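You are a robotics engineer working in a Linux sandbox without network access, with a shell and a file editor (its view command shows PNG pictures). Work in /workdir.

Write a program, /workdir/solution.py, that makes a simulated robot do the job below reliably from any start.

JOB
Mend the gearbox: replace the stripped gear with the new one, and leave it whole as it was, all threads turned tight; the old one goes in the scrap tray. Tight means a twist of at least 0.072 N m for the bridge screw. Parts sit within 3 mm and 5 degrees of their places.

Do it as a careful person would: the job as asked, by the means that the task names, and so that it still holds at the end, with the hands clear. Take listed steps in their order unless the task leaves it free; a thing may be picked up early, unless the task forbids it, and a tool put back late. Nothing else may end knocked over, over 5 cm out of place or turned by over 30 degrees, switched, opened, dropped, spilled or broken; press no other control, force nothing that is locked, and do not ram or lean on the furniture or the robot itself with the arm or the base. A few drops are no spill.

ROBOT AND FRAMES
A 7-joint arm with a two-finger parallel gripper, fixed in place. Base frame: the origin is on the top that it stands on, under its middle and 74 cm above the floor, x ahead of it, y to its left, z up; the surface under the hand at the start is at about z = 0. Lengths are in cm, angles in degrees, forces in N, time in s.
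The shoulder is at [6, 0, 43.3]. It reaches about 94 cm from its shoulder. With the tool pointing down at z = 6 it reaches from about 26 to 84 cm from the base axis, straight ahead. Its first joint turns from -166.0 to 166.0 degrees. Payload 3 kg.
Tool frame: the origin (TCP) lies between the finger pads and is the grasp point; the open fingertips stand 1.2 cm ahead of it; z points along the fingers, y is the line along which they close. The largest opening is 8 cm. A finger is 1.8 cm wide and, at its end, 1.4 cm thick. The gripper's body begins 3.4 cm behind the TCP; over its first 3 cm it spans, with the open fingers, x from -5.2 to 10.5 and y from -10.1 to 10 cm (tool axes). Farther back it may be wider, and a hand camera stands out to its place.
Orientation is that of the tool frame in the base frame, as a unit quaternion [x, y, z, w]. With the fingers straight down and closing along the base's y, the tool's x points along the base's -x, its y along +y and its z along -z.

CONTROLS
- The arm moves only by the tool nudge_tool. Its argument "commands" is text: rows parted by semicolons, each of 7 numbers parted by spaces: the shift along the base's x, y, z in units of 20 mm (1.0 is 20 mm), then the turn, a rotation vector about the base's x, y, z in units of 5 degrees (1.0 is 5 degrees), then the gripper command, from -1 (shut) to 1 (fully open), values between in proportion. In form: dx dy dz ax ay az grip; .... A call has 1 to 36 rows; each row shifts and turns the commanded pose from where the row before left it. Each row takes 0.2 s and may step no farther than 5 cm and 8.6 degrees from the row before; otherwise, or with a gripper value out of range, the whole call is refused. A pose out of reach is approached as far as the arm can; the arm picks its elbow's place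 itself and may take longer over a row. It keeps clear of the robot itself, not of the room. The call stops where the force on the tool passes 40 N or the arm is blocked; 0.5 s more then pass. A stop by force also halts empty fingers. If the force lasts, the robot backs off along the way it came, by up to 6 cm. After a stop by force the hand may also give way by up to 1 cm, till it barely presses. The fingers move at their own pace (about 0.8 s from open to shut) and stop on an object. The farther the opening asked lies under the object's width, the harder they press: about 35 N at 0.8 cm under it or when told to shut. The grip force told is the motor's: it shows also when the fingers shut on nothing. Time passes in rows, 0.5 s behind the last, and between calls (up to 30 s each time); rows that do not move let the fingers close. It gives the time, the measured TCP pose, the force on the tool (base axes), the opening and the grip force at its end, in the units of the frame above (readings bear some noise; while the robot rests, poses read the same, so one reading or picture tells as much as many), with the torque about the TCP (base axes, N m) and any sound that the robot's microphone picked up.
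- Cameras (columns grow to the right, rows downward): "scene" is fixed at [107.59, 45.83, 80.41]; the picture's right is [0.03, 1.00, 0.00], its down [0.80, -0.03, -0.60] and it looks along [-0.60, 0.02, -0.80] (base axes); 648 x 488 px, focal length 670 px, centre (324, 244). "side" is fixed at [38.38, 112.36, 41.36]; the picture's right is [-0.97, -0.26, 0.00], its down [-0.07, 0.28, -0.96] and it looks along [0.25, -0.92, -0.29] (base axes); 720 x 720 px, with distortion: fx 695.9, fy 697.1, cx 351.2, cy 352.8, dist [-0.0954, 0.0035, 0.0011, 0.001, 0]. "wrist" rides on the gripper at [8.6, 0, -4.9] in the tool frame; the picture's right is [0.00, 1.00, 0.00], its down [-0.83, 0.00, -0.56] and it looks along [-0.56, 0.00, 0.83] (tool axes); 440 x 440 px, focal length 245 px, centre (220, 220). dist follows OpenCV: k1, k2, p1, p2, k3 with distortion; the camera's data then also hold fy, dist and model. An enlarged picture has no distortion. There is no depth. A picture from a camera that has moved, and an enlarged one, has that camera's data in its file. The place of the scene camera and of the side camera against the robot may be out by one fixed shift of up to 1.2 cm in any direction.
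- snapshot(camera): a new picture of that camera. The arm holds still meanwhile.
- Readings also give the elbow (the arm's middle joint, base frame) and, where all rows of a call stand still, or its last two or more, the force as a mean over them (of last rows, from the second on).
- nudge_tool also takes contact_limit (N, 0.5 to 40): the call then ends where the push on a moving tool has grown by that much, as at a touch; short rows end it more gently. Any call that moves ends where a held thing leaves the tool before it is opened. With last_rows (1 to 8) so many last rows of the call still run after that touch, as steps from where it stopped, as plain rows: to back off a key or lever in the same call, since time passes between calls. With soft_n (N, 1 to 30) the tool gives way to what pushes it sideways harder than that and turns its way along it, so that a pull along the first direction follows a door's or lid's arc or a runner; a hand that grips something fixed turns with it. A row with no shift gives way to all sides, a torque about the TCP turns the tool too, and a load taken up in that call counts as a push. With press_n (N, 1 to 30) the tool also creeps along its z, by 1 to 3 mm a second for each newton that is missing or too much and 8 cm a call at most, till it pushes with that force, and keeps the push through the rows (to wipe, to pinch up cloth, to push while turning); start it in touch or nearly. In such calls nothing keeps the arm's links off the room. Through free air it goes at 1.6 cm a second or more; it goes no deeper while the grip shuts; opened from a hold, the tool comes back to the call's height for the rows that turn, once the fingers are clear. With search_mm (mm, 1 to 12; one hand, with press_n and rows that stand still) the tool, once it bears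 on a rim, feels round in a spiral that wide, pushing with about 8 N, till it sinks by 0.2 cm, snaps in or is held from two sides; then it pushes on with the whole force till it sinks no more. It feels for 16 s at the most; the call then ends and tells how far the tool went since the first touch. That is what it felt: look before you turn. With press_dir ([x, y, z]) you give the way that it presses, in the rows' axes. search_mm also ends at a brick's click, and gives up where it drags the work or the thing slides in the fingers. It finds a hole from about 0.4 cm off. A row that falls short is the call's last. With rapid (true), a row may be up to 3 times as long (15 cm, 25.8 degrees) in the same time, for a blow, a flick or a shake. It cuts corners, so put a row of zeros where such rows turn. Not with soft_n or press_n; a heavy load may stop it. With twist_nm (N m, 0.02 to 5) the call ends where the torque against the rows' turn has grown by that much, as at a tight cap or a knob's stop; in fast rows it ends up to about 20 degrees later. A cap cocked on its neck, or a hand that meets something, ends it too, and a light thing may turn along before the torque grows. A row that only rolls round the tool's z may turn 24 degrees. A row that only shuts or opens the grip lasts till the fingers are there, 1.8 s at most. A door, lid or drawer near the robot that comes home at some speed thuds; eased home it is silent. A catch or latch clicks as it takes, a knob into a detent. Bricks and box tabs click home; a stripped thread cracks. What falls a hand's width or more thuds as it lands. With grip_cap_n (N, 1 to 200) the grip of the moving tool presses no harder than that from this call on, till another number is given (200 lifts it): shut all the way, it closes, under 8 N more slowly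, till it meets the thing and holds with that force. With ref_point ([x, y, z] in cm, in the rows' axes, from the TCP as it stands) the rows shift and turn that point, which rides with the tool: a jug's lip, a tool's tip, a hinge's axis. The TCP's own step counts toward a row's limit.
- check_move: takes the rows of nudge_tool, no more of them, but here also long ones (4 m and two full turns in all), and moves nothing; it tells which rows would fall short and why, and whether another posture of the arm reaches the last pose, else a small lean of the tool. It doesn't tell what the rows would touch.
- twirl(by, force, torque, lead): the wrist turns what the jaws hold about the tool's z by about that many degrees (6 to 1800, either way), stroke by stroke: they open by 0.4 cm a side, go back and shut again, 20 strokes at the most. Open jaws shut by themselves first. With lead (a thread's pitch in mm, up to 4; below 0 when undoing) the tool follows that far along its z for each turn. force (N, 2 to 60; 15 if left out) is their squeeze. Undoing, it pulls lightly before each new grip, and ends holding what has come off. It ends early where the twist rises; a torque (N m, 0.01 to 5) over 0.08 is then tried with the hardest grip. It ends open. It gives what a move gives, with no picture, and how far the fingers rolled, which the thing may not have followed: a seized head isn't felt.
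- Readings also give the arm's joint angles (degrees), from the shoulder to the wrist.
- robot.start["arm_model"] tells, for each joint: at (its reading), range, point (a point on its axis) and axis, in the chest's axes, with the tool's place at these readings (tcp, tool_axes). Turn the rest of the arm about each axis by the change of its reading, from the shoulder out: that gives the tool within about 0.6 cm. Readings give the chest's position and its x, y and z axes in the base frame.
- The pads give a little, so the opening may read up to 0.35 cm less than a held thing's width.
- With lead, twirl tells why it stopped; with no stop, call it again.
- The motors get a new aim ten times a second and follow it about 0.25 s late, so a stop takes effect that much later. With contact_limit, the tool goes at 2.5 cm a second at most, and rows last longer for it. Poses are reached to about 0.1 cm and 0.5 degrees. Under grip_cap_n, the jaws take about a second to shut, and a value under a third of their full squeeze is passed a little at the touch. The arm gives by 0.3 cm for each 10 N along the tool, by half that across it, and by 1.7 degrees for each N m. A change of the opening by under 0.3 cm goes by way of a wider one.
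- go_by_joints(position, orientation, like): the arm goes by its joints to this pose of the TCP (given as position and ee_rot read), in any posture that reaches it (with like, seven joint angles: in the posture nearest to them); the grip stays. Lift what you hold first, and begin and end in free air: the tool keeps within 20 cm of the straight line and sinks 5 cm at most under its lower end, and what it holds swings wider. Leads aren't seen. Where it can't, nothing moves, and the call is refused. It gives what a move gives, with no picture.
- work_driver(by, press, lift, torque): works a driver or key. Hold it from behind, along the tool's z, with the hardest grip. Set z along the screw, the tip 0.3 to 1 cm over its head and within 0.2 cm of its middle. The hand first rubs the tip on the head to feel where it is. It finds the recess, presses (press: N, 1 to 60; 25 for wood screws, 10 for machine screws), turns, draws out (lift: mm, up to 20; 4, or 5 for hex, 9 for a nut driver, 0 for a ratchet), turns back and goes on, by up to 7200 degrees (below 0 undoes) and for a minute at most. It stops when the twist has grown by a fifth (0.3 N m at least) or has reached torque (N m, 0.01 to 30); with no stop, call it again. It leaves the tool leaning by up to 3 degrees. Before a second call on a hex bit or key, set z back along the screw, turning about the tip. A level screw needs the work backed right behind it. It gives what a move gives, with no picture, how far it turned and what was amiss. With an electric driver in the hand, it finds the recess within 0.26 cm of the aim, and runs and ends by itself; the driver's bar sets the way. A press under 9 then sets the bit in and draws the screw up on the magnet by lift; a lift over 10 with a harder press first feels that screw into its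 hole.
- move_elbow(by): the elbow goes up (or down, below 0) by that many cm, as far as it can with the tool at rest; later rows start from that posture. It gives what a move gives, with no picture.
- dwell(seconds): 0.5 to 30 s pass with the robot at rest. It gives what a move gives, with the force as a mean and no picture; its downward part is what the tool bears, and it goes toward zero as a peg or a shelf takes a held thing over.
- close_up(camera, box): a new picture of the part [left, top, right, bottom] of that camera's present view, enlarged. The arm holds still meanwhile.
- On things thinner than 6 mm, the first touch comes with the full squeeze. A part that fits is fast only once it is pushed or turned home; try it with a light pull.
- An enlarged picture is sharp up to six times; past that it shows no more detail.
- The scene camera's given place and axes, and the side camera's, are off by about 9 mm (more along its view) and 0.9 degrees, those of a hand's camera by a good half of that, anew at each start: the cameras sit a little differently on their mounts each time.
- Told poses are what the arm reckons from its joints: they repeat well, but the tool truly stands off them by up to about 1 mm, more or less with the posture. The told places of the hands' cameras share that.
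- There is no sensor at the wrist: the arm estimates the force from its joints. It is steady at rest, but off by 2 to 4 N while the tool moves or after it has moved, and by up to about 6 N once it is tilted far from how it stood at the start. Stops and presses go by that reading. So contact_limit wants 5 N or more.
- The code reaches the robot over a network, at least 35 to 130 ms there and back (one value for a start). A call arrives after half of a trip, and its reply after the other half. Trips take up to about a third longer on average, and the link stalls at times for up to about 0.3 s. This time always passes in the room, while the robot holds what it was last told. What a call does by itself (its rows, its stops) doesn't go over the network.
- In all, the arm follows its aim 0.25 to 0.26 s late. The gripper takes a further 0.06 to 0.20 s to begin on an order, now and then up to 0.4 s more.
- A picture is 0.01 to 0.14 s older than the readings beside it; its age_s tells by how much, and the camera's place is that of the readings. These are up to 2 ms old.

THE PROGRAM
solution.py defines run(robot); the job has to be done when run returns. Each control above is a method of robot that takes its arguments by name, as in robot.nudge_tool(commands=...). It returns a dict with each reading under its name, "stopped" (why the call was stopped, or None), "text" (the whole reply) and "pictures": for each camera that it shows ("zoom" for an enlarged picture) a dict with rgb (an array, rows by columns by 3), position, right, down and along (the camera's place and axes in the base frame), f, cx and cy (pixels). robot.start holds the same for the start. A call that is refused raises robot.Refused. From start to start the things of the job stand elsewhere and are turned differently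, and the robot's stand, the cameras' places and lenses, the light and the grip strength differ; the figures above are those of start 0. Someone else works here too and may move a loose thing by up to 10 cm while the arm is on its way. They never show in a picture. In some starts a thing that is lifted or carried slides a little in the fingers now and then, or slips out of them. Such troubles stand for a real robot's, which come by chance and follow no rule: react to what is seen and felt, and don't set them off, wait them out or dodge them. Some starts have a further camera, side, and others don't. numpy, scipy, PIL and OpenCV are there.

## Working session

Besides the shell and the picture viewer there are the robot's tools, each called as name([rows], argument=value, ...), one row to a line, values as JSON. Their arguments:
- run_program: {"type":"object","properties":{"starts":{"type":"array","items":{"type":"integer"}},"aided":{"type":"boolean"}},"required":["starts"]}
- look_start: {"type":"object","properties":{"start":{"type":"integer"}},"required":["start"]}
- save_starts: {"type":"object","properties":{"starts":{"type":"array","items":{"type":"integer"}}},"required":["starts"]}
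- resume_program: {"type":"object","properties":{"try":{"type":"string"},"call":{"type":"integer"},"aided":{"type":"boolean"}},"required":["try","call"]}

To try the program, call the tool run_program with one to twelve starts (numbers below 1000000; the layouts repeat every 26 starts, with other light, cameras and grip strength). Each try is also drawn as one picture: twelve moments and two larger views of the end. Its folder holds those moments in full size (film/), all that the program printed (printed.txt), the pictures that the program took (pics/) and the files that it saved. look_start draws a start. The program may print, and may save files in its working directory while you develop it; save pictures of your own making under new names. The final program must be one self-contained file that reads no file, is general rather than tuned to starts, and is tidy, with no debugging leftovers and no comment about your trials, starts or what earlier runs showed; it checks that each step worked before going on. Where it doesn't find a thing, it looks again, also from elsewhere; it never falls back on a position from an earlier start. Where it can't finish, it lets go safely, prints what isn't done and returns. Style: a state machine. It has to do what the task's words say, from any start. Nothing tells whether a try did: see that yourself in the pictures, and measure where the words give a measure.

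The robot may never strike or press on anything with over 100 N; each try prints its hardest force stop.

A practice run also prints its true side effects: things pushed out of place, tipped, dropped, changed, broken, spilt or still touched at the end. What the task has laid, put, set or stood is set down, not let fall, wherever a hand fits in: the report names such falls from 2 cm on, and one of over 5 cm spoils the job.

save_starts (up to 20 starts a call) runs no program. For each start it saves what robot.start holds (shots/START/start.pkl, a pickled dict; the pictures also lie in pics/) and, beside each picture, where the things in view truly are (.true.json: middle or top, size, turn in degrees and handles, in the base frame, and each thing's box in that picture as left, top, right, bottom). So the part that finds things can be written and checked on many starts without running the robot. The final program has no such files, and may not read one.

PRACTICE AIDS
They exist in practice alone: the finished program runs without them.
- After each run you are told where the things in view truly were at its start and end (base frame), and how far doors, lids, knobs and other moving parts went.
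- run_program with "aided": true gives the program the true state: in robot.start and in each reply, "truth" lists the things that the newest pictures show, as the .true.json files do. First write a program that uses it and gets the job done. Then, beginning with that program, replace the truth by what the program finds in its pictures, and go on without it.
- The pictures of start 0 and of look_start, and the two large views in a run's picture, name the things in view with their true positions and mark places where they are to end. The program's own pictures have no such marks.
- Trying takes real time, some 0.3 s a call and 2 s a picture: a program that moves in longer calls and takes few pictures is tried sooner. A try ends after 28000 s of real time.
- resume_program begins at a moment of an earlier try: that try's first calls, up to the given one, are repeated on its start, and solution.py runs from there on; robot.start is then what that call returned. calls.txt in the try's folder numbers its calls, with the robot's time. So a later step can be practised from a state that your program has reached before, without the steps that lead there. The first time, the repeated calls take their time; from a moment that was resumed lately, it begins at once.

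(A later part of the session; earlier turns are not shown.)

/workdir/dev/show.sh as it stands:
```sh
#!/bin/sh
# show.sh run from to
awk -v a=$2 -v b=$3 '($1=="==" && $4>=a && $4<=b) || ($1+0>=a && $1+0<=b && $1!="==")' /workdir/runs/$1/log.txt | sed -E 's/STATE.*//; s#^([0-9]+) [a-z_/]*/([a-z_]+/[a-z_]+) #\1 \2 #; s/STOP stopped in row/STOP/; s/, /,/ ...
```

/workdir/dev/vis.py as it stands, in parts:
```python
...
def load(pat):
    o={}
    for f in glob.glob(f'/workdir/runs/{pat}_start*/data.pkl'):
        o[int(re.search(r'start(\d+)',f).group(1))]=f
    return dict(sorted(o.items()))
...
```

run_program(starts=[200,201,202,203,204,205,206,207,208,209,210,211], aided=true)

```text
start 200: the program ran to its end; ended at 494 s after 250 calls; force stops 0; side effects: none; picture: runs/046_start200/film.png
truly, at the start (base frame, cm): steel pinion middle [60.0, 44.7, 5.8], turned 135.0 degrees; new gear middle [68.5, 46.8, 1.6], turned 55.0 degrees; brass gear middle [54.6, 50.1, 6.3], turned 135.0 degrees; bridge plate middle [57.3, 47.4, 7.7], turned 135.0 degrees; bridge screw middle [62.9, 41.8, 7.6], turned 135.0 degrees; bridge screw middle [51.7, 53.0, 7.6], turned 135.0 degrees; stripped gear middle [57.1, 47.2, 5.8], turned 135.0 degrees; scrap top [74.2, 29.8, 0.4], turned 166.0 degrees; label roll middle [63.6, -14.1, 13.5], turned 135.0 degrees; leaflet middle [36.2, 26.6, 13.3], turned 117.0 degrees; label printer power switch middle [45.9, -25.8, 16.9], turned to 0.0 degrees (shut 0.0, open 90.0); label printer print key middle [48.3, -29.3, 16.7], slid to -0.0 (shut 0.0, open 0.2); scrap tray middle [74.2, 29.8, 1.4], turned 166.0 degrees
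truly, at the end (base frame, cm): steel pinion middle [60.0, 44.7, 5.8], turned 135.0 degrees; new gear middle [69.8, 49.6, 1.6], turned -40.0 degrees; brass gear middle [44.5, 53.6, 1.6], turned 121.0 degrees; bridge plate middle [61.1, 27.1, 0.3], turned 118.0 degrees; bridge screw middle [64.8, 20.0, 0.8], turned 103.0 degrees; bridge screw middle [57.4, 34.0, 0.8], turned -164.0 degrees; stripped gear middle [74.6, 29.4, 2.0], turned 173.0 degrees; scrap top [74.2, 29.8, 0.4], turned 166.0 degrees; cross screwdriver middle [45.7, 58.9, 1.5], turned -124.0 degrees; scrap tray middle [74.2, 29.8, 1.4], turned 166.0 degrees; leaflet middle [36.2, 26.6, 13.3], turned 117.0 degrees
truly, parts that move: label printer power switch turns from 0 (shut) to 90 (open) degrees: 0 at the start, 0 to 0 on the way, 0 at the end; label printer print key slides from 0 (shut) to 2 (open) mm: -0 at the start, -0 to -0 on the way, -0 at the end
INJECT brass 4 of 12 call 103
remove_brass_gear: the brass gear has slipped out
fit_new_gear: the fingers have missed the new gear
INJECT new 10 of 19 call 156
fit_new_gear: the new gear has slipped out
fit_new_gear: the fingers have missed the new gear
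fit_new_gear: the fingers have missed the new gear
fit_new_gear: the fingers have missed the new gear
fit_new_gear: the fingers have missed the new gear
Not done: fitting the new gear, fitting the brass gear, fitting the bridge, tightening the screws
t 494.1 calls 250

start 201: the program ran to its end; ended at 804 s after 320 calls; force stops 1, the hardest at 40 N; side effects: none; picture: runs/046_start201/film.png
truly, at the start (base frame, cm): steel pinion middle [52.9, 30.5, 5.8], turned 135.0 degrees; new gear middle [73.6, 28.1, 1.6], turned -46.0 degrees; brass gear middle [47.5, 35.9, 6.3], turned 135.0 degrees; bridge plate middle [50.2, 33.2, 7.7], turned 135.0 degrees; bridge screw middle [55.8, 27.6, 7.6], turned 135.0 degrees; stripped gear middle [50.0, 33.1, 5.8], turned 135.0 degrees; scrap top [63.8, 16.0, 0.4], turned 134.0 degrees; leaflet middle [36.0, 9.0, 13.3], turned 149.0 degrees; cross screwdriver middle [37.9, 52.3, 1.5], turned -132.0 degrees
truly, at the end (base frame, cm): steel pinion middle [52.9, 30.6, 5.8], turned 133.0 degrees; new gear middle [50.2, 33.2, 5.8], turned -98.0 degrees; brass gear middle [47.5, 35.9, 6.3], turned -145.0 degrees; bridge plate middle [50.2, 33.3, 7.7], turned 135.0 degrees; bridge screw middle [55.8, 27.6, 7.6], turned -179.0 degrees; bridge screw middle [44.6, 38.8, 7.6], turned -177.0 degrees; stripped gear middle [63.8, 15.7, 2.0], turned 106.0 degrees; scrap top [63.8, 16.0, 0.4], turned 134.0 degrees; leaflet middle [36.0, 9.0, 13.3], turned 149.0 degrees; scrap tray middle [63.8, 16.0, 1.4], turned 134.0 degrees; cross screwdriver middle [37.9, 52.3, 1.5], turned -132.0 degrees
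INJECT brass 4 of 11 call 100
remove_brass_gear: the brass gear has slipped out
INJECT new 9 of 14 call 139
fit_new_gear: the new gear has slipped out
The gearbox is mended.
t 803.8 calls 320

start 202: the program ran to its end; ended at 500 s after 250 calls; force stops 0; side effects: none; picture: runs/046_start202/film.png
truly, at the start (base frame, cm): steel pinion middle [56.4, 27.0, 5.8], turned 135.0 degrees; new gear middle [62.1, 31.9, 1.6], turned -142.0 degrees; brass gear middle [51.1, 32.4, 6.3], turned 135.0 degrees; bridge plate middle [53.7, 29.7, 7.7], turned 135.0 degrees; bridge screw middle [59.3, 24.1, 7.6], turned 135.0 degrees; bridge screw middle [48.2, 35.3, 7.6], turned 135.0 degrees; stripped gear middle [53.6, 29.5, 5.8], turned 135.0 degrees; scrap top [66.8, 12.1, 0.4], turned 120.0 degrees; leaflet middle [39.0, 7.3, 13.3], turned 142.0 degrees; label roll middle [60.1, -31.8, 13.5], turned 135.0 degrees; label printer power switch middle [42.4, -43.5, 16.9], turned to 0.0 degrees (shut 0.0, open 90.0); label printer print key middle [44.8, -47.0, 16.7], slid to -0.0 (shut 0.0, open 0.2); scrap tray middle [66.8, 12.1, 1.4], turned 120.0 degrees
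truly, at the end (base frame, cm): steel pinion middle [56.4, 27.0, 5.8], turned 135.0 degrees; new gear middle [59.6, 32.4, 2.5], turned 94.0 degrees; brass gear middle [61.1, 34.2, 1.0], turned 39.0 degrees; bridge plate middle [33.3, 33.7, 0.3], turned 117.0 degrees; bridge screw middle [37.0, 26.6, 0.8], turned 109.0 degrees; bridge screw middle [29.8, 40.7, 0.8], turned -166.0 degrees; stripped gear middle [66.7, 11.9, 2.0], turned 107.0 degrees; scrap top [66.8, 12.1, 0.4], turned 120.0 degrees; cross screwdriver middle [42.3, 46.1, 1.5], turned -132.0 degrees; scrap tray middle [66.8, 12.1, 1.4], turned 120.0 degrees; leaflet middle [39.0, 7.3, 13.3], turned 142.0 degrees
truly, parts that move: label printer power switch turns from 0 (shut) to 90 (open) degrees: 0 at the start, 0 to 0 on the way, 0 at the end; label printer print key slides from 0 (shut) to 2 (open) mm: -0 at the start, -0 to -0 on the way, -0 at the end
INJECT brass 3 of 13 call 106
remove_brass_gear: the brass gear has slipped out
INJECT new 10 of 13 call 142
fit_new_gear: the new gear has slipped out
fit_new_gear: the fingers have missed the new gear
fit_new_gear: the fingers have missed the new gear
fit_new_gear: the fingers have missed the new gear
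fit_new_gear: the fingers have missed the new gear
fit_new_gear: the fingers have missed the new gear
Not done: fitting the new gear, fitting the brass gear, fitting the bridge, tightening the screws
t 499.6 calls 250

start 203: the program ran to its end; ended at 468 s after 270 calls; force stops 1, the hardest at 40 N; side effects: gd worn was dropped, not set down; picture: runs/046_start203/film.png
truly, at the start (base frame, cm): steel pinion middle [60.0, 30.5, 5.8], turned 135.0 degrees; new gear middle [78.1, 14.1, 1.6], turned 3.0 degrees; brass gear middle [54.6, 35.9, 6.3], turned 135.0 degrees; bridge plate middle [57.3, 33.2, 7.7], turned 135.0 degrees; bridge screw middle [62.9, 27.6, 7.6], turned 135.0 degrees; bridge screw middle [51.7, 38.8, 7.6], turned 135.0 degrees; stripped gear middle [57.1, 33.1, 5.8], turned 135.0 degrees; scrap top [77.9, 31.5, 0.4], turned 49.0 degrees; leaflet middle [39.1, 10.4, 13.3], turned 126.0 degrees; label roll middle [63.6, -28.3, 13.5], turned 135.0 degrees
truly, at the end (base frame, cm): steel pinion middle [60.0, 30.5, 5.8], turned 135.0 degrees; new gear middle [78.1, 14.1, 1.6], turned 3.0 degrees; brass gear middle [69.5, 20.7, 1.0], turned 98.0 degrees; bridge plate middle [64.1, 15.4, 0.3], turned 148.0 degrees; bridge screw middle [70.8, 11.2, 0.8], turned 147.0 degrees; bridge screw middle [57.5, 19.6, 0.8], turned -137.0 degrees; stripped gear middle [62.6, 38.1, 1.4], turned 165.0 degrees; scrap top [77.9, 31.5, 0.4], turned 49.0 degrees; scrap tray middle [77.9, 31.5, 1.4], turned 49.0 degrees; cross screwdriver middle [44.7, 51.3, 1.5], turned -119.0 degrees; leaflet middle [39.1, 10.4, 13.3], turned 126.0 degrees
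INJECT stripped 1 of 10 call 121
scrap_old_gear: the stripped gear has slipped out
scrap_old_gear: the fingers have missed the stripped gear
scrap_old_gear: the fingers have missed the stripped gear
scrap_old_gear: the fingers have missed the stripped gear
scrap_old_gear: the fingers have missed the stripped gear
scrap_old_gear: the fingers have missed the stripped gear
Not done: scrapping the stripped gear, fitting the new gear, fitting the brass gear, fitting the bridge, tightening the screws
t 467.9 calls 270

start 204: the program ran to its end; ended at 570 s after 271 calls; force stops 0; side effects: none; picture: runs/046_start204/film.png
truly, at the start (base frame, cm): steel pinion middle [67.0, 37.6, 5.8], turned 135.0 degrees; new gear middle [77.8, 38.1, 1.6], turned -162.0 degrees; brass gear middle [61.7, 43.0, 6.3], turned 135.0 degrees; bridge plate middle [64.3, 40.3, 7.7], turned 135.0 degrees; bridge screw middle [69.9, 34.7, 7.6], turned 135.0 degrees; bridge screw middle [58.8, 45.9, 7.6], turned 135.0 degrees; stripped gear middle [64.2, 40.1, 5.8], turned 135.0 degrees; scrap top [78.5, 19.1, 0.4], turned 111.0 degrees; leaflet middle [43.6, 18.1, 13.3], turned 129.0 degrees; scrap tray middle [78.5, 19.1, 1.4], turned 111.0 degrees; cross screwdriver middle [49.6, 54.1, 1.5], turned -148.0 degrees
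truly, at the end (base frame, cm): steel pinion middle [67.0, 37.6, 5.8], turned 138.0 degrees; new gear middle [72.3, 53.5, 2.4], turned 173.0 degrees; brass gear middle [49.5, 44.0, 1.0], turned 157.0 degrees; bridge plate middle [66.5, 19.8, 0.3], turned 89.0 degrees; bridge screw middle [66.4, 11.9, 0.8], turned 83.0 degrees; bridge screw middle [66.5, 27.7, 0.8], turned 84.0 degrees; stripped gear middle [77.4, 18.3, 2.0], turned 172.0 degrees; scrap top [78.5, 19.1, 0.4], turned 111.0 degrees; cross screwdriver middle [49.6, 54.1, 1.5], turned -148.0 degrees; scrap tray middle [78.5, 19.1, 1.4], turned 111.0 degrees; leaflet middle [43.6, 18.1, 13.3], turned 129.0 degrees
remove_bridge: a screw still holds the bridge
INJECT brass 0 of 11 call 134
remove_brass_gear: the brass gear has slipped out
INJECT new 12 of 15 call 198
fit_new_gear: the new gear has slipped out
fit_new_gear: the fingers have missed the new gear
fit_new_gear: the fingers have missed the new gear
fit_new_gear: the way is blocked
fit_new_gear: the fingers have missed the new gear
fit_new_gear: the fingers do not get round the new gear
Not done: fitting the new gear, fitting the brass gear, fitting the bridge, tightening the screws
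t 570.3 calls 271

start 205: the program ran to its end; ended at 511 s after 280 calls; force stops 0; side effects: gd worn was dropped, not set down; picture: runs/046_start205/film.png
truly, at the start (base frame, cm): steel pinion middle [60.0, 30.5, 5.8], turned 135.0 degrees; new gear middle [75.8, 31.4, 1.6], turned -172.0 degrees; brass gear middle [54.6, 35.9, 6.3], turned 135.0 degrees; bridge plate middle [57.3, 33.2, 7.7], turned 135.0 degrees; bridge screw middle [62.9, 27.6, 7.6], turned 135.0 degrees; bridge screw middle [51.7, 38.8, 7.6], turned 135.0 degrees; stripped gear middle [57.1, 33.1, 5.8], turned 135.0 degrees; scrap top [74.6, 11.3, 0.4], turned 135.0 degrees; leaflet middle [41.4, 9.4, 13.3], turned 153.0 degrees; cross screwdriver middle [43.7, 49.5, 1.5], turned -138.0 degrees; scrap tray middle [74.6, 11.3, 1.4], turned 135.0 degrees
truly, at the end (base frame, cm): steel pinion middle [60.0, 30.6, 5.8], turned 135.0 degrees; new gear middle [75.8, 31.4, 1.6], turned -172.0 degrees; brass gear middle [65.2, 18.8, 1.0], turned 98.0 degrees; bridge plate middle [39.6, 34.7, 0.3], turned 138.0 degrees; bridge screw middle [45.4, 29.3, 0.8], turned -180.0 degrees; bridge screw middle [33.8, 40.0, 0.8], turned 145.0 degrees; stripped gear middle [47.5, 22.8, 1.4], turned 170.0 degrees; scrap top [74.6, 11.3, 0.4], turned 135.0 degrees; cross screwdriver middle [43.7, 49.5, 1.5], turned -138.0 degrees; leaflet middle [41.4, 9.4, 13.3], turned 153.0 degrees; scrap tray middle [74.6, 11.3, 1.4], turned 135.0 degrees
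INJECT stripped 5 of 21 call 122
scrap_old_gear: the stripped gear has slipped out
scrap_old_gear: the fingers have missed the stripped gear
scrap_old_gear: the fingers have missed the stripped gear
scrap_old_gear: the fingers have missed the stripped gear
scrap_old_gear: the fingers have missed the stripped gear
scrap_old_gear: the fingers have missed the stripped gear
Not done: scrapping the stripped gear, fitting the new gear, fitting the brass gear, fitting the bridge, tightening the screws
t 510.7 calls 280

start 206: the program ran to its end; ended at 485 s after 271 calls; force stops 0; side effects: gd worn was dropped, not set down; picture: runs/046_start206/film.png
truly, at the start (base frame, cm): steel pinion middle [60.0, 44.7, 5.8], turned 135.0 degrees; new gear middle [79.9, 35.3, 1.6], turned 33.0 degrees; brass gear middle [54.6, 50.1, 6.3], turned 135.0 degrees; bridge plate middle [57.3, 47.4, 7.7], turned 135.0 degrees; bridge screw middle [62.9, 41.8, 7.6], turned 135.0 degrees; bridge screw middle [51.7, 53.0, 7.6], turned 135.0 degrees; stripped gear middle [57.1, 47.2, 5.8], turned 135.0 degrees; scrap top [67.7, 26.0, 0.4], turned 41.0 degrees
truly, at the end (base frame, cm): steel pinion middle [60.0, 44.7, 5.8], turned 135.0 degrees; new gear middle [79.9, 35.3, 1.6], turned 33.0 degrees; brass gear middle [58.1, 32.2, 1.0], turned 98.0 degrees; bridge plate middle [40.7, 51.5, 0.3], turned 138.0 degrees; bridge screw middle [46.5, 46.2, 0.8], turned -146.0 degrees; bridge screw middle [34.8, 56.9, 0.8], turned -151.0 degrees; stripped gear middle [50.0, 42.0, 1.5], turned 79.0 degrees; scrap top [67.7, 26.0, 0.4], turned 41.0 degrees; cross screwdriver middle [53.2, 68.1, 1.5], turned -120.0 degrees; scrap tray middle [67.7, 26.0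, 1.4], turned 41.0 degrees; leaflet middle [40.7, 22.4, 13.3], turned 138.0 degrees
INJECT stripped 0 of 10 call 121
scrap_old_gear: the stripped gear has slipped out
scrap_old_gear: the fingers have missed the stripped gear
scrap_old_gear: the fingers have missed the stripped gear
scrap_old_gear: the fingers have missed the stripped gear
scrap_old_gear: the fingers have missed the stripped gear
scrap_old_gear: the fingers have missed the stripped gear
Not done: scrapping the stripped gear, fitting the new gear, fitting the brass gear, fitting the bridge, tightening the screws
t 485.2 calls 271

start 207: the program ran to its end; ended at 584 s after 311 calls; force stops 0; side effects: none; picture: runs/046_start207/film.png
truly, at the start (base frame, cm): steel pinion middle [60.0, 30.5, 5.8], turned 135.0 degrees; new gear middle [68.9, 32.3, 1.6], turned -97.0 degrees; brass gear middle [54.6, 35.9, 6.3], turned 135.0 degrees; bridge plate middle [57.3, 33.2, 7.7], turned 135.0 degrees; bridge screw middle [62.9, 27.6, 7.6], turned 135.0 degrees; bridge screw middle [51.7, 38.8, 7.6], turned 135.0 degrees; stripped gear middle [57.1, 33.1, 5.8], turned 135.0 degrees; scrap top [73.0, 15.4, 0.4], turned 88.0 degrees; leaflet middle [35.1, 14.2, 13.3], turned 133.0 degrees
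truly, at the end (base frame, cm): steel pinion middle [60.0, 30.5, 5.8], turned 134.0 degrees; new gear middle [66.8, 39.7, 1.6], turned 127.0 degrees; brass gear middle [41.0, 32.6, 1.0], turned 54.0 degrees; bridge plate middle [41.0, 36.8, 0.3], turned 138.0 degrees; bridge screw middle [46.8, 31.5, 0.8], turned -146.0 degrees; bridge screw middle [35.2, 42.1, 0.8], turned -144.0 degrees; stripped gear middle [73.0, 15.1, 2.0], turned 103.0 degrees; scrap top [73.0, 15.4, 0.4], turned 88.0 degrees; cross screwdriver middle [43.3, 50.7, 1.5], turned -155.0 degrees; scrap tray middle [73.0, 15.4, 1.4], turned 88.0 degrees; leaflet middle [35.1, 14.2, 13.3], turned 133.0 degrees
remove_bridge: the bridge has slipped out
remove_bridge: a screw still holds the bridge
INJECT brass 1 of 12 call 137
remove_brass_gear: the brass gear has slipped out
INJECT new 12 of 19 call 175
fit_new_gear: the new gear has slipped out
fit_new_gear: the fingers have missed the new gear
fit_new_gear: the fingers have missed the new gear
fit_new_gear: the fingers have missed the new gear
fit_new_gear: the fingers have missed the new gear
fit_new_gear: the fingers have missed the new gear
Not done: fitting the new gear, fitting the brass gear, fitting the bridge, tightening the screws
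t 583.7 calls 311

start 208: the program ran to its end; ended at 496 s after 272 calls; force stops 0; side effects: gd new on the floor; picture: runs/046_start208/film.png
truly, at the start (base frame, cm): steel pinion middle [60.0, 44.7, 5.8], turned 135.0 degrees; new gear middle [73.4, 45.5, 1.6], turned 70.0 degrees; brass gear middle [54.6, 50.1, 6.3], turned 135.0 degrees; bridge plate middle [57.3, 47.4, 7.7], turned 135.0 degrees; bridge screw middle [62.9, 41.8, 7.6], turned 135.0 degrees; bridge screw middle [51.7, 53.0, 7.6], turned 135.0 degrees; stripped gear middle [57.1, 47.2, 5.8], turned 135.0 degrees; scrap top [63.3, 29.6, 0.4], turned 76.0 degrees; leaflet middle [36.4, 15.6, 13.3], turned 150.0 degrees
truly, at the end (base frame, cm): steel pinion middle [60.0, 44.7, 5.8], turned 135.0 degrees; new gear middle [71.9, 90.2, -72.4], turned 177.0 degrees; brass gear middle [46.6, 47.1, 1.0], turned 159.0 degrees; bridge plate middle [46.2, 34.8, 0.3], turned 157.0 degrees; bridge screw middle [53.5, 31.8, 0.8], turned -130.0 degrees; bridge screw middle [38.9, 37.8, 0.8], turned -127.0 degrees; stripped gear middle [63.5, 29.2, 2.0], turned 137.0 degrees; scrap top [63.3, 29.6, 0.4], turned 76.0 degrees; cross screwdriver middle [43.1, 57.0, 1.5], turned -112.0 degrees; scrap tray middle [63.3, 29.6, 1.4], turned 76.0 degrees; leaflet middle [36.4, 15.6, 13.3], turned 150.0 degrees
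INJECT brass 4 of 11 call 99
remove_brass_gear: the brass gear has slipped out
INJECT new 15 of 21 call 140
fit_new_gear: the new gear has slipped out
fit_new_gear: the fingers have missed the new gear
fit_new_gear: the fingers have missed the new gear
fit_new_gear: the fingers have missed the new gear
fit_new_gear: the fingers have missed the new gear
fit_new_gear: the fingers have missed the new gear
Not done: fitting the new gear, fitting the brass gear, fitting the bridge, tightening the screws
t 495.8 calls 272

start 209: the program ran to its end; ended at 457 s after 272 calls; force stops 0; side effects: none; picture: runs/046_start209/film.png
truly, at the start (base frame, cm): steel pinion middle [63.5, 34.1, 5.8], turned 135.0 degrees; new gear middle [82.6, 23.7, 1.6], turned 38.0 degrees; brass gear middle [58.1, 39.5, 6.3], turned 135.0 degrees; bridge plate middle [60.8, 36.8, 7.7], turned 135.0 degrees; bridge screw middle [66.4, 31.2, 7.6], turned 135.0 degrees; bridge screw middle [55.2, 42.4, 7.6], turned 135.0 degrees; stripped gear middle [60.7, 36.6, 5.8], turned 135.0 degrees; scrap top [62.1, 18.2, 0.4], turned -170.0 degrees; leaflet middle [39.8, 11.5, 13.3], turned 133.0 degrees; scrap tray middle [62.1, 18.2, 1.4], turned -170.0 degrees
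truly, at the end (base frame, cm): steel pinion middle [63.5, 34.1, 5.8], turned 135.0 degrees; new gear middle [82.6, 23.7, 1.6], turned 38.0 degrees; brass gear middle [53.3, 51.2, 1.0], turned 139.0 degrees; bridge plate middle [44.9, 39.9, 0.3], turned 139.0 degrees; bridge screw middle [50.9, 34.7, 0.8], turned -148.0 degrees; bridge screw middle [39.0, 45.1, 0.8], turned 122.0 degrees; stripped gear middle [46.0, 30.7, 1.5], turned 76.0 degrees; scrap top [62.1, 18.2, 0.4], turned -170.0 degrees; scrap tray middle [62.1, 18.2, 1.4], turned -170.0 degrees; cross screwdriver middle [48.9, 56.2, 1.5], turned -122.0 degrees; leaflet middle [39.8, 11.5, 13.3], turned 133.0 degrees
INJECT stripped 1 of 8 call 124
scrap_old_gear: the stripped gear has slipped out
scrap_old_gear: the fingers have missed the stripped gear
scrap_old_gear: the fingers have missed the stripped gear
scrap_old_gear: the fingers have missed the stripped gear
scrap_old_gear: the fingers have missed the stripped gear
scrap_old_gear: the fingers have missed the stripped gear
Not done: scrapping the stripped gear, fitting the new gear, fitting the brass gear, fitting the bridge, tightening the screws
t 456.9 calls 272

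start 210: the program ran to its end; ended at 470 s after 209 calls; force stops 0; side effects: none; picture: runs/046_start210/film.png
truly, at the start (base frame, cm): steel pinion middle [52.9, 37.6, 5.8], turned 135.0 degrees; new gear middle [74.2, 32.3, 1.6], turned -7.0 degrees; brass gear middle [47.5, 43.0, 6.3], turned 135.0 degrees; bridge plate middle [50.2, 40.3, 7.7], turned 135.0 degrees; bridge screw middle [55.8, 34.7, 7.6], turned 135.0 degrees; bridge screw middle [44.6, 45.9, 7.6], turned 135.0 degrees; stripped gear middle [50.0, 40.1, 5.8], turned 135.0 degrees; scrap top [64.4, 18.3, 0.4], turned 135.0 degrees; leaflet middle [33.5, 14.6, 13.3], turned 124.0 degrees; cross screwdriver middle [32.7, 50.7, 1.5], turned -107.0 degrees; scrap tray middle [64.4, 18.3, 1.4], turned 135.0 degrees
truly, at the end (base frame, cm): steel pinion middle [52.9, 37.6, 5.8], turned 135.0 degrees; new gear middle [74.2, 32.3, 1.6], turned -7.0 degrees; brass gear middle [51.7, 25.1, 1.0], turned 97.0 degrees; bridge plate middle [44.2, 59.3, 0.3], turned 137.0 degrees; bridge screw middle [50.0, 54.0, 0.8], turned 121.0 degrees; bridge screw middle [38.4, 64.8, 0.8], turned -147.0 degrees; stripped gear middle [56.2, 26.7, 2.0], turned -59.0 degrees; scrap top [64.4, 18.3, 0.4], turned 135.0 degrees; scrap tray middle [64.4, 18.3, 1.4], turned 135.0 degrees; leaflet middle [33.5, 14.6, 13.3], turned 124.0 degrees; cross screwdriver middle [32.7, 50.7, 1.5], turned -107.0 degrees
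INJECT stripped 6 of 20 call 122
scrap_old_gear: the stripped gear has slipped out
scrap_old_gear: the fingers have missed the stripped gear
scrap_old_gear: the fingers have missed the stripped gear
scrap_old_gear: the fingers have missed the stripped gear
scrap_old_gear: the fingers have missed the stripped gear
scrap_old_gear: the fingers have missed the stripped gear
Not done: scrapping the stripped gear, fitting the new gear, fitting the brass gear, fitting the bridge, tightening the screws
t 469.8 calls 209

start 211: the program ran to its end; ended at 815 s after 340 calls; force stops 0; side effects: none; picture: runs/046_start211/film.png
truly, at the start (base frame, cm): steel pinion middle [45.8, 37.6, 5.8], turned 135.0 degrees; new gear middle [66.1, 35.8, 1.6], turned -7.0 degrees; brass gear middle [40.4, 43.0, 6.3], turned 135.0 degrees; bridge plate middle [43.1, 40.3, 7.7], turned 135.0 degrees; bridge screw middle [48.7, 34.7, 7.6], turned 135.0 degrees; bridge screw middle [37.5, 45.9, 7.6], turned 135.0 degrees; stripped gear middle [43.0, 40.1, 5.8], turned 135.0 degrees; scrap top [56.1, 20.4, 0.4], turned -3.0 degrees; scrap tray middle [56.1, 20.4, 1.4], turned -3.0 degrees; leaflet middle [24.6, 20.1, 13.3], turned 134.0 degrees
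truly, at the end (base frame, cm): steel pinion middle [45.8, 37.6, 5.8], turned 137.0 degrees; new gear middle [43.1, 40.3, 5.8], turned -74.0 degrees; brass gear middle [40.5, 43.0, 6.3], turned -170.0 degrees; bridge plate middle [43.1, 40.4, 7.7], turned 135.0 degrees; bridge screw middle [48.7, 34.7, 7.6], turned 178.0 degrees; bridge screw middle [37.5, 45.9, 7.6], turned 176.0 degrees; stripped gear middle [56.2, 20.3, 2.0], turned 72.0 degrees; scrap top [56.1, 20.4, 0.4], turned -3.0 degrees; leaflet middle [23.2, 18.8, 13.3], turned 137.0 degrees; cross screwdriver middle [31.3, 51.3, 1.5], turned -135.0 degrees; scrap tray middle [56.1, 20.4, 1.4], turned -3.0 degrees
INJECT stripped 1 of 10 call 120
scrap_old_gear: the stripped gear has slipped out
INJECT brass 10 of 12 call 174
fit_brass_gear: the brass gear has slipped out
The gearbox is mended.
t 815.2 calls 340
```

```bash
cd /workdir; for s in 200 201 202 203 204 205 206 207 208 209 210 211; do grep -A1 injected runs/046_start$s/log.txt | grep -v "^--" | sed -E 's/^([0-9]+) [^ ]* t[0-9]+ (p\[[^]]*\]).*F\[[^]]*\]( STOP injected: left the tool)?/\1 \2/; s/in\[[^]]*\]//; s/, /,/g' | grep "|" | sed "s/^/$s: /"; done; python3 - <<'E'
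import pickle,numpy as np,cv2,re
tiles=[]
for s in (200,202,203,204,205,206,207,208,209,210,201,211):
    d=f'/workdir/runs/046_start{s}'
    n=[int(l.split()[0]) for l in open(d+'/log.txt') if 'injected' in l][-1]
    P=pickle.load(open(d+'/pics.pkl','rb')); k=min(k for k in P if k>n and P[k]['who'].endswith('overlook/look'))
    im=np.asarray(P[k]['pic']['rgb'])[60:300,100:340]; im=cv2.resize(im,(440,440),interpolation=cv2.INTER_CUBIC)
    cv2.putText(im,f'{s} {k}',(4,16),0,0.5,(255,0,0),1); tiles.append(im)
cv2.imwrite('/tmp/a.png',np.vstack([np.hstack(tiles[i:i+4]) for i in range(0,len(tiles),4)])[...,::-1])
E
```

```text
200: 103 p[17.73,6.29,11.44] |brass [13.4,4.6,1.6] y121 t13  |cross [16.3,-0.1,1.5] y-124 t1
200: 156 p[-7.87,-3.88,12.88] |new [-7.3,-10.4,1.6] y-40 t132 
201: 100 p[16.71,-2.97,11.38] |brass [16.3,-4.0,1.0] y144 t0 
201: 139 p[-4.97,-3.21,12.86] |new [-6.8,-21.5,1.6] y-32 t0 
202: 106 p[-6.97,-4.91,11.46] |new [-8.0,-9.4,1.6] y-148 t0 |brass [-2.0,-8.4,1.0] y39 t0  |stripped [-0.0,0.2,5.8] y136 t0
202: 142 p[0.0,-0.05,13.01] |new [-2.2,-6.1,2.5] y94 t154 
203: 121 p[-3.98,-3.02,12.96] |stripped [-0.3,-7.1,1.4] y165 t132 
204: 134 p[6.16,1.01,11.54] |steel [-3.8,0.0,5.8] y137 t0 |brass [3.8,-0.0,7.2] y142 t2  |stripped [0.0,0.2,5.8] y133 t0
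204: 198 p[0.31,0.02,12.98] |new [3.8,-14.7,2.4] y173 t11 
205: 122 p[-8.8,1.03,13.17] |steel [-3.7,-0.1,5.8] y135 t0 |stripped [-0.4,14.2,1.4] y170 t132 
206: 121 p[-2.85,1.01,12.96] |stripped [1.5,9.0,1.5] y79 t132 
207: 137 p[-1.7,3.09,11.45] |steel [-3.8,0.0,5.8] y134 t0 |brass [11.1,11.9,1.0] y54 t180  |bridge [14.1,9.0,0.3] y138 t0 |stripped [0.0,0.2,5.8] y136 t0
207: 175 p[-2.68,-2.34,12.79] |new [-2.0,-11.2,1.6] y134 t132 
207: 176 p[-2.68,-2.34,12.79] |new [-2.2,-11.3,1.6] y127 t132 
208: 99 p[8.24,10.33,11.44] |brass [7.4,7.7,1.0] y159 t0 
208: 140 p[-2.27,-2.12,12.96] |new [15.7,-23.1,1.5] y105 t127 
208: 141 p[-2.27,-2.12,12.96] |new [19.9,-40.7,-72.4] y177 t0 
209: 124 p[-4.77,4.1,13.22] |stripped [5.9,14.9,1.4] y80 t131 
209: 125 p[-4.76,4.11,13.22] |stripped [6.2,14.8,1.5] y76 t131 
210: 122 p[-10.07,2.22,13.23] |stripped [-13.5,5.5,2.0] y-43 t11 
211: 120 p[-5.91,1.25,13.07] |stripped [8.5,14.9,1.6] y70 t0 
211: 174 p[3.86,0.01,11.39] |brass [4.2,10.0,1.0] y103 t0 
```

View /tmp/a.png

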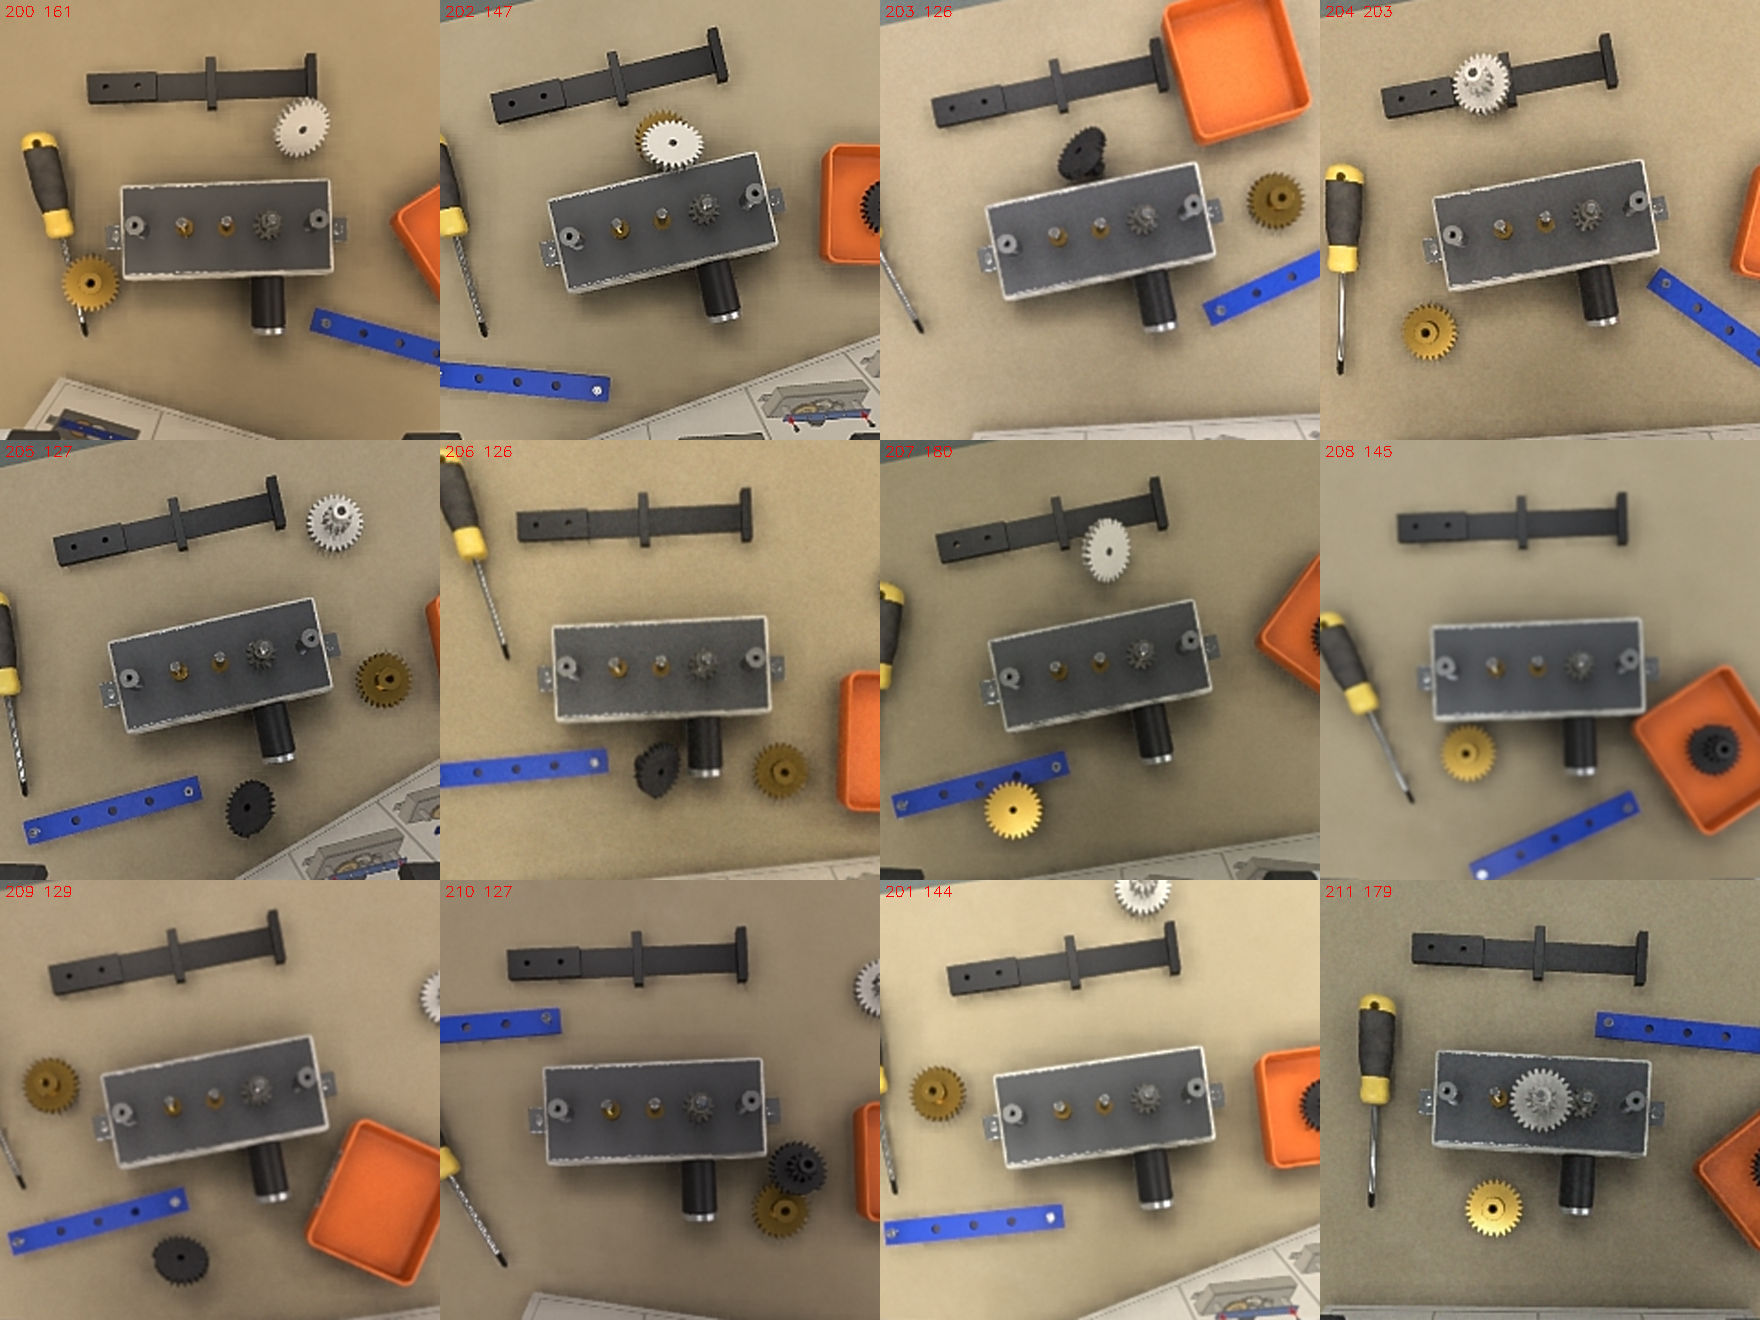

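```bash
cd /workdir && f(){ dev/show.sh 046_start$1 $2 $3 ${4:-210} | grep -v "overlook\|close_up"; }; echo 204; n=$(grep -m1 "== remove_bridge" runs/046_start204/log.txt | cut -d' ' -f4); f 204 $((n-16)) $((n+36)) | cut -c1-200; echo 207; n=$(grep -m1 "== remove_bridge" runs/046_start207/log.txt | cut -d' ' -f4); f 207 $((n+4)) $((n+50))
```

```text
204
63 unscrew/pinch t191 p[7.95,0.05,9.3] h126 e52 j24,61 o0.77 F[2,-1,1]
64 loosen_screws/unscrew t194 p[7.94,0.02,9.37] h47 e54 j-17,58 o0.77 F[4,-2,2] |screw1 [7.9,-0.0,7.8] y-104 t0
65 unscrew/pinch t200 p[7.99,0.03,9.39] h126 e53 j24,60 o0.77 F[2,-1,2]
66 loosen_screws/unscrew t203 p[7.94,-0.04,9.44] h47 e54 j-16,57 o0.77 F[3,-1,3] |screw1 [7.9,-0.0,7.9] y176 t0
67 unscrew/pinch t209 p[7.99,0.03,9.44] h126 e53 j24,61 o0.77 F[2,0,3]
68 loosen_screws/unscrew t212 p[7.92,-0.04,9.48] h47 e54 j-16,57 o0.77 F[4,-2,1] |screw1 [7.9,-0.0,7.9] y93 t0
69 unscrew/pinch t218 p[7.98,0.03,9.44] h126 e53 j25,61 o0.77 F[2,-2,2]
70 loosen_screws/unscrew t221 p[7.93,-0.03,9.51] h47 e54 j-16,57 o0.77 F[3,-2,1] |screw1 [7.9,-0.0,8.0] y14 t0
71 unscrew/pinch t227 p[7.94,0.04,9.53] h126 e53 j24,60 o0.77 F[3,-2,1]
72 loosen_screws/unscrew t231 p[7.93,-0.0,9.6] h47 e54 j-16,57 o0.77 F[4,0,2] |screw1 [7.9,-0.0,8.1] y-64 t0
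73 unscrew/pinch t237 p[7.98,0.02,9.51] h126 e53 j24,60 o0.77 F[3,-1,3] |screw1 [7.9,-0.0,8.1] y-62 t0
74 loosen_screws/unscrew t240 p[7.97,0.08,9.52] h46 e54 j-18,57 o0.77 F[3,-2,1] |screw1 [7.9,0.1,8.1] y-148 t1
75 unscrew/pinch t246 p[8.01,0.04,9.55] h126 e53 j24,60 o0.77 F[4,-1,2] |screw1 [7.9,0.1,8.2] y-159 t5
76 loosen_screws/unscrew t249 p[7.94,-0.06,9.7] h47 e54 j-17,57 o0.77 F[6,-2,1] |bridge [-0.1,-0.0,7.7] y135 t0 |screw1 [7.9,-0.1,8.3] y121 t5
77 loosen_screws/unscrew t251 p[8.03,-0.01,10.03] h46 e54 j-17,57 o0.77 F[2,-2,0] |bridge [0.0,0.0,7.7] y135 t0 |screw1 [8.0,-0.0,8.6] y121 t5
78 loosen_screws/unscrew t252 p[8.06,-0.0,9.79] h46 e54 j-17,57 o0.77 F[0,-1,1] |screw1 [8.0,-0.0,8.4] y121 t5
79 unscrew/let_go_of_screw t254 p[8.09,-0.02,10.83] h46 e55 j-18,56 o1.76 F[0,-1,0] |screw1 [7.9,-0.0,8.1] y128 t0
== remove_bridge call 79 t 254.1 
83 travel/swing t261 p[0.02,0.02,26.01] h-45 e63 j-0,39 o7.94 F[1,0,2]
84 pick/travel t264 p[0.0,-0.02,10.74] h-45 e55 j-1,55 o3.94 F[1,-3,2]
85 pick/lower t266 p[-0.04,-0.01,8.73] h-45 e53 j-1,57 o3.94 F[1,-2,1]
86 pick/grasp t268 p[-0.03,-0.01,8.74] h-45 e53 j-1,57 o2.34 F[1,-2,1] |bridge [0.1,-0.0,7.7] y135 t0
87 fetch/pick t270 p[-0.06,-0.01,10.06] h-45 e54 j-1,56 o2.34 F[1,-1,-3] |bridge [-0.1,-0.0,9.0] y135 t6 in[-0.01,-0.02,1.06] |screw0 [-7.9,0.0,9.9] y126 t6
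89 pick/lower t272 p[-0.06,-0.03,8.77] h-45 e53 j-1,57 o2.34 F[1,-2,4] |bridge [-0.1,-0.0,7.7] y135 t0 in[-0.01,-0.01,1.07] |screw0 [-7.9,0.0,8.1] y128 t0
90 pick/release t274 p[-0.06,-0.03,8.78] h-45 e54 j-1,57 o3.55 F[1,-1,3] |bridge [0.0,0.0,7.7] y135 t0 in[-0.08,0.06,1.08]
== loosen_screws call 90 t 273.8 
91 touch/travel t276 p[-7.95,-0.05,10.88] h-45 e53 j-2,58 o0.0 F[1,-1,1]
92 touch/lower t278 p[-7.95,-0.06,10.07] h-45 e52 j-2,59 o0.0 F[2,-1,3] STOP 7: the force on the tool changed by as much as was aske
93 feel_head/touch t279 p[-7.98,-0.04,10.52] h-45 e53 j-2,58 o0.0 F[1,-1,1]
94 unscrew/pinch t284 p[-7.91,-0.01,9.56] h113 e50 j23,66 o0.77 F[-1,-3,1]
95 loosen_screws/unscrew t288 p[-7.9,-0.09,9.54] h34 e52 j-12,61 o0.77 F[0,-2,1] |screw0 [-7.9,0.0,8.1] y129 t0
96 loosen_screws/unscrew t289 p[-7.92,-0.15,9.83] h34 e52 j-12,61 o0.77 F[1,-2,0] |screw0 [-8.0,-0.1,8.4] y129 t0
97 loosen_screws/unscrew t290 p[-7.9,-0.11,9.65] h34 e52 j-12,61 o0.77 F[2,-2,0] |screw0 [-7.9,0.0,8.2] y129 t1
98 unscrew/let_go_of_screw t292 p[-7.93,-0.17,10.66] h34 e52 j-13,60 o1.76 F[2,-2,0] |screw0 [-7.9,0.0,8.1] y129 t0
99 touch/travel t296 p[7.87,-0.0,10.89] h-45 e56 j-3,53 o0.0 F[1,-3,1]
100 touch/lower t298 p[7.82,-0.04,10.06] h-45 e55 j-3,54 o0.0 F[1,-2,2] STOP 7: the force on the tool changed by as much as was aske |screw1 [7.9,-0.0,8.1] y127 t0
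101 feel_head/touch t298 p[7.96,-0.02,10.55] h-45 e56 j-3,53 o0.0 F[2,0,2]
102 unscrew/pinch t304 p[7.98,0.03,9.56] h126 e53 j24,60 o0.77 F[0,-4,1]
103 loosen_screws/unscrew t307 p[7.93,0.04,9.55] h46 e54 j-17,57 o0.77 F[3,0,0] |screw1 [7.9,-0.0,8.1] y129 t0
104 loosen_screws/unscrew t308 p[7.94,0.07,9.84] h46 e54 j-17,57 o0.77 F[2,0,0] |screw1 [7.9,0.1,8.4] y129 t0
105 loosen_screws/unscrew t310 p[7.93,0.04,9.6] h46 e54 j-17,57 o0.77 F[1,0,2] |screw1 [7.9,0.1,8.2] y129 t0
106 unscrew/let_go_of_screw t311 p[7.96,0.01,10.69] h46 e54 j-18,56 o1.76 F[0,-1,0] |screw1 [7.9,0.1,8.1] y129 t0
== remove_bridge call 106 t 311.3 
110 travel/swing t319 p[0.02,-0.0,26.02] h-45 e63 j0,39 o7.97 F[1,-2,1]
111 pick/travel t321 p[0.01,0.03,10.77] h-45 e55 j-1,55 o3.97 F[2,0,2]
112 pick/lower t323 p[-0.02,0.03,8.74] h-45 e53 j-1,57 o3.97 F[3,0,1]
113 pick/grasp t326 p[-0.01,0.02,8.74] h-45 e53 j-1,57 o2.34 F[3,-1,1]
114 fetch/pick t327 p[0.02,-0.0,10.18] h-45 e54 j-1,55 o2.34 F[0,-2,1] |bridge [0.0,0.0,9.2] y135 t0 in[-0.0,0.04,0.98] |screw0 [-8.0,-0.1,9.1] y129 t0 |screw1 [7.9,-0.0,9.1] y129 t0
207
76 travel/swing t240 p[0.02,0.04,25.96] h-45 e69 j-1,23 o7.97 F[0,1,0]
77 pick/travel t242 p[-0.05,0.01,10.8] h-45 e62 j-2,41 o3.97 F[-1,0,1]
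78 pick/lower t245 p[-0.04,-0.04,8.78] h-45 e60 j-2,44 o3.97 F[0,1,1]
79 pick/grasp t247 p[-0.04,-0.04,8.77] h-45 e60 j-2,44 o2.34 F[0,1,1]
80 fetch/pick t248 p[-0.07,-0.05,10.34] h-45 e61 j-2,42 o0.0 F[-1,2,0]
81 free_hand/release t249 p[-0.07,-0.06,10.33] h-45 e61 j-2,42 o0.0 F[-1,2,1] STOP 2: the held thing left the tool; the commanded pose is 
82 free_hand t251 p[-0.14,-0.04,12.98] h-45 e63 j-3,38 o3.6 F[0,1,0]
== remove_bridge call 82 t 251.2 
86 travel/swing t258 p[0.0,0.04,26.02] h-45 e69 j-2,23 o8.0 F[0,1,1]
87 pick/travel t260 p[0.01,-0.01,10.73] h-45 e62 j-2,41 o4.0 F[-1,0,0]
88 pick/lower t263 p[-0.05,-0.06,8.73] h-45 e60 j-1,44 o4.0 F[-1,1,1]
89 pick/grasp t265 p[-0.05,-0.05,8.73] h-45 e60 j-1,44 o2.34 F[-1,1,2] |bridge [0.0,-0.1,7.7] y135 t0
90 fetch/pick t267 p[-0.02,0.02,9.21] h-45 e61 j-1,43 o2.35 F[0,2,1] STOP 4: the force on the tool changed by as much as was aske |bridge [-0.0,-0.0,8.2] y135 t3 in[0.01,-0.02,1.01] |screw1 [7.8,-0.1,8.6] y-146
91 pick/lower t268 p[-0.03,-0.06,8.92] h-45 e60 j-1,44 o2.35 F[-5,-3,10] |bridge [0.0,-0.1,7.9] y135 t1 in[-0.08,-0.0,1.02] |screw1 [7.9,-0.0,8.1] y-147 t0
92 pick/release t270 p[-0.03,-0.06,8.9] h-45 e60 j-1,44 o3.54 F[-1,0,0] |bridge [0.0,-0.1,7.7] y135 t0 in[-0.08,-0.0,1.2]
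== loosen_screws call 92 t 270.0 
93 touch/travel t272 p[-7.94,-0.11,10.93] h-45 e60 j-2,44 o0.0 F[-1,1,1]
94 touch/lower t274 p[-7.95,-0.2,10.12] h-45 e60 j-2,45 o0.0 F[-1,0,1] STOP 7: the force on the tool changed by as much as was aske
95 feel_head/touch t275 p[-7.91,0.07,10.61] h-45 e60 j-2,44 o0.0 F[-1,0,-1]
96 unscrew/pinch t281 p[-7.96,-0.01,9.67] h111 e57 j32,53 o0.77 F[0,2,2]
97 loosen_screws/unscrew t284 p[-7.89,0.06,9.6] h31 e59 j-16,47 o0.79 F[0,1,0] |screw0 [-7.9,0.0,8.1] y-148 t0
98 loosen_screws/unscrew t285 p[-7.91,0.07,9.91] h31 e59 j-16,47 o0.78 F[0,1,1] |screw0 [-7.9,0.0,8.4] y-148 t0
99 loosen_screws/unscrew t287 p[-7.85,0.1,9.7] h31 e59 j-16,47 o0.78 F[0,1,-1] |screw0 [-7.9,0.1,8.2] y-148 t0
100 unscrew/let_go_of_screw t288 p[-7.87,0.1,10.68] h31 e60 j-17,46 o1.78 F[0,1,1] |screw0 [-7.9,0.1,8.1] y-148 t0
101 touch/travel t292 p[8.02,0.05,10.95] h-45 e62 j-4,40 o0.0 F[0,1,0]
102 travel/settle t293 p[7.89,0.16,10.89] h-45 e62 j-5,40 o0.0 F[-1,1,0]
103 travel/settle t294 p[7.91,0.01,10.91] h-45 e62 j-5,40 o0.0 F[-1,0,0]
104 touch/lower t295 p[7.9,0.03,10.11] h-45 e62 j-5,41 o0.0 F[-1,1,2] STOP 6: the force on the tool changed by as much as was aske
105 feel_head/touch t296 p[7.9,0.05,10.62] h-45 e62 j-5,40 o0.0 F[-1,0,0]
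106 unscrew/pinch t302 p[7.9,-0.03,9.63] h125 e59 j30,48 o0.78 F[0,2,0]
107 loosen_screws/unscrew t305 p[7.92,0.02,9.6] h45 e60 j-22,44 o0.78 F[0,0,1] |screw1 [7.9,-0.0,8.1] y-146 t0
108 loosen_screws/unscrew t307 p[7.9,0.03,9.94] h45 e61 j-22,44 o0.78 F[0,0,0] |screw1 [7.9,-0.0,8.4] y-146 t0
109 loosen_screws/unscrew t308 p[7.9,-0.01,9.7] h45 e61 j-22,44 o0.78 F[0,0,0] |screw1 [7.9,-0.0,8.2] y-146 t0
110 unscrew/let_go_of_screw t310 p[7.92,-0.03,10.69] h45 e61 j-22,43 o1.78 F[0,0,0] |screw1 [7.9,-0.0,8.1] y-146 t0
== remove_bridge call 110 t 310.0 
114 travel/swing t317 p[-0.02,0.03,25.95] h-45 e69 j-2,23 o7.99 F[0,0,1]
115 pick/travel t319 p[0.05,0.01,10.78] h-45 e62 j-2,41 o3.99 F[-2,2,1]
116 pick/lower t322 p[0.03,-0.04,8.78] h-45 e60 j-2,44 o3.99 F[-1,1,0]
117 pick/grasp t324 p[0.03,-0.04,8.77] h-45 e60 j-2,44 o2.34 F[-1,1,0]
118 fetch/pick t325 p[0.03,-0.04,10.32] h-45 e61 j-1,42 o2.34 F[-1,0,0] |bridge [-0.0,-0.0,9.2] y135 t0 in[0.05,0.03,1.12] |screw0 [-7.9,0.1,9.2] y-148 t0 |screw1 [7.9,-0.0,9.2] y-146 t0
120 bring/travel t329 p[14.07,8.98,3.4] h-42 e61 j-1,43 o2.34 F[-1,1,0] |bridge [14.1,9.0,2.3] y138 t0 in[0.02,-0.0,1.1] |screw1 [6.2,8.6,2.3] y-146 t0 |screw1b [22.0,9.4,2.3] y-144 t0
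121 set_down/lower t331 p[14.1,8.97,1.37] h-42 e59 j-1,47 o2.34 F[-1,1,3] |bridge [14.1,9.0,0.3] y138 t0 in[0.04,0.01,1.07] |screw1 [6.2,8.6,0.8] y-146 t0 |screw1b [21.9,9.3,0.8] y-144 t0
122 set_down/release t334 p[14.1,9.0,1.36] h-42 e59 j-1,47 o3.54 F[-1,1,1] |bridge [14.1,9.0,0.3] y138 t0 in[-0.03,0.05,1.06]
```

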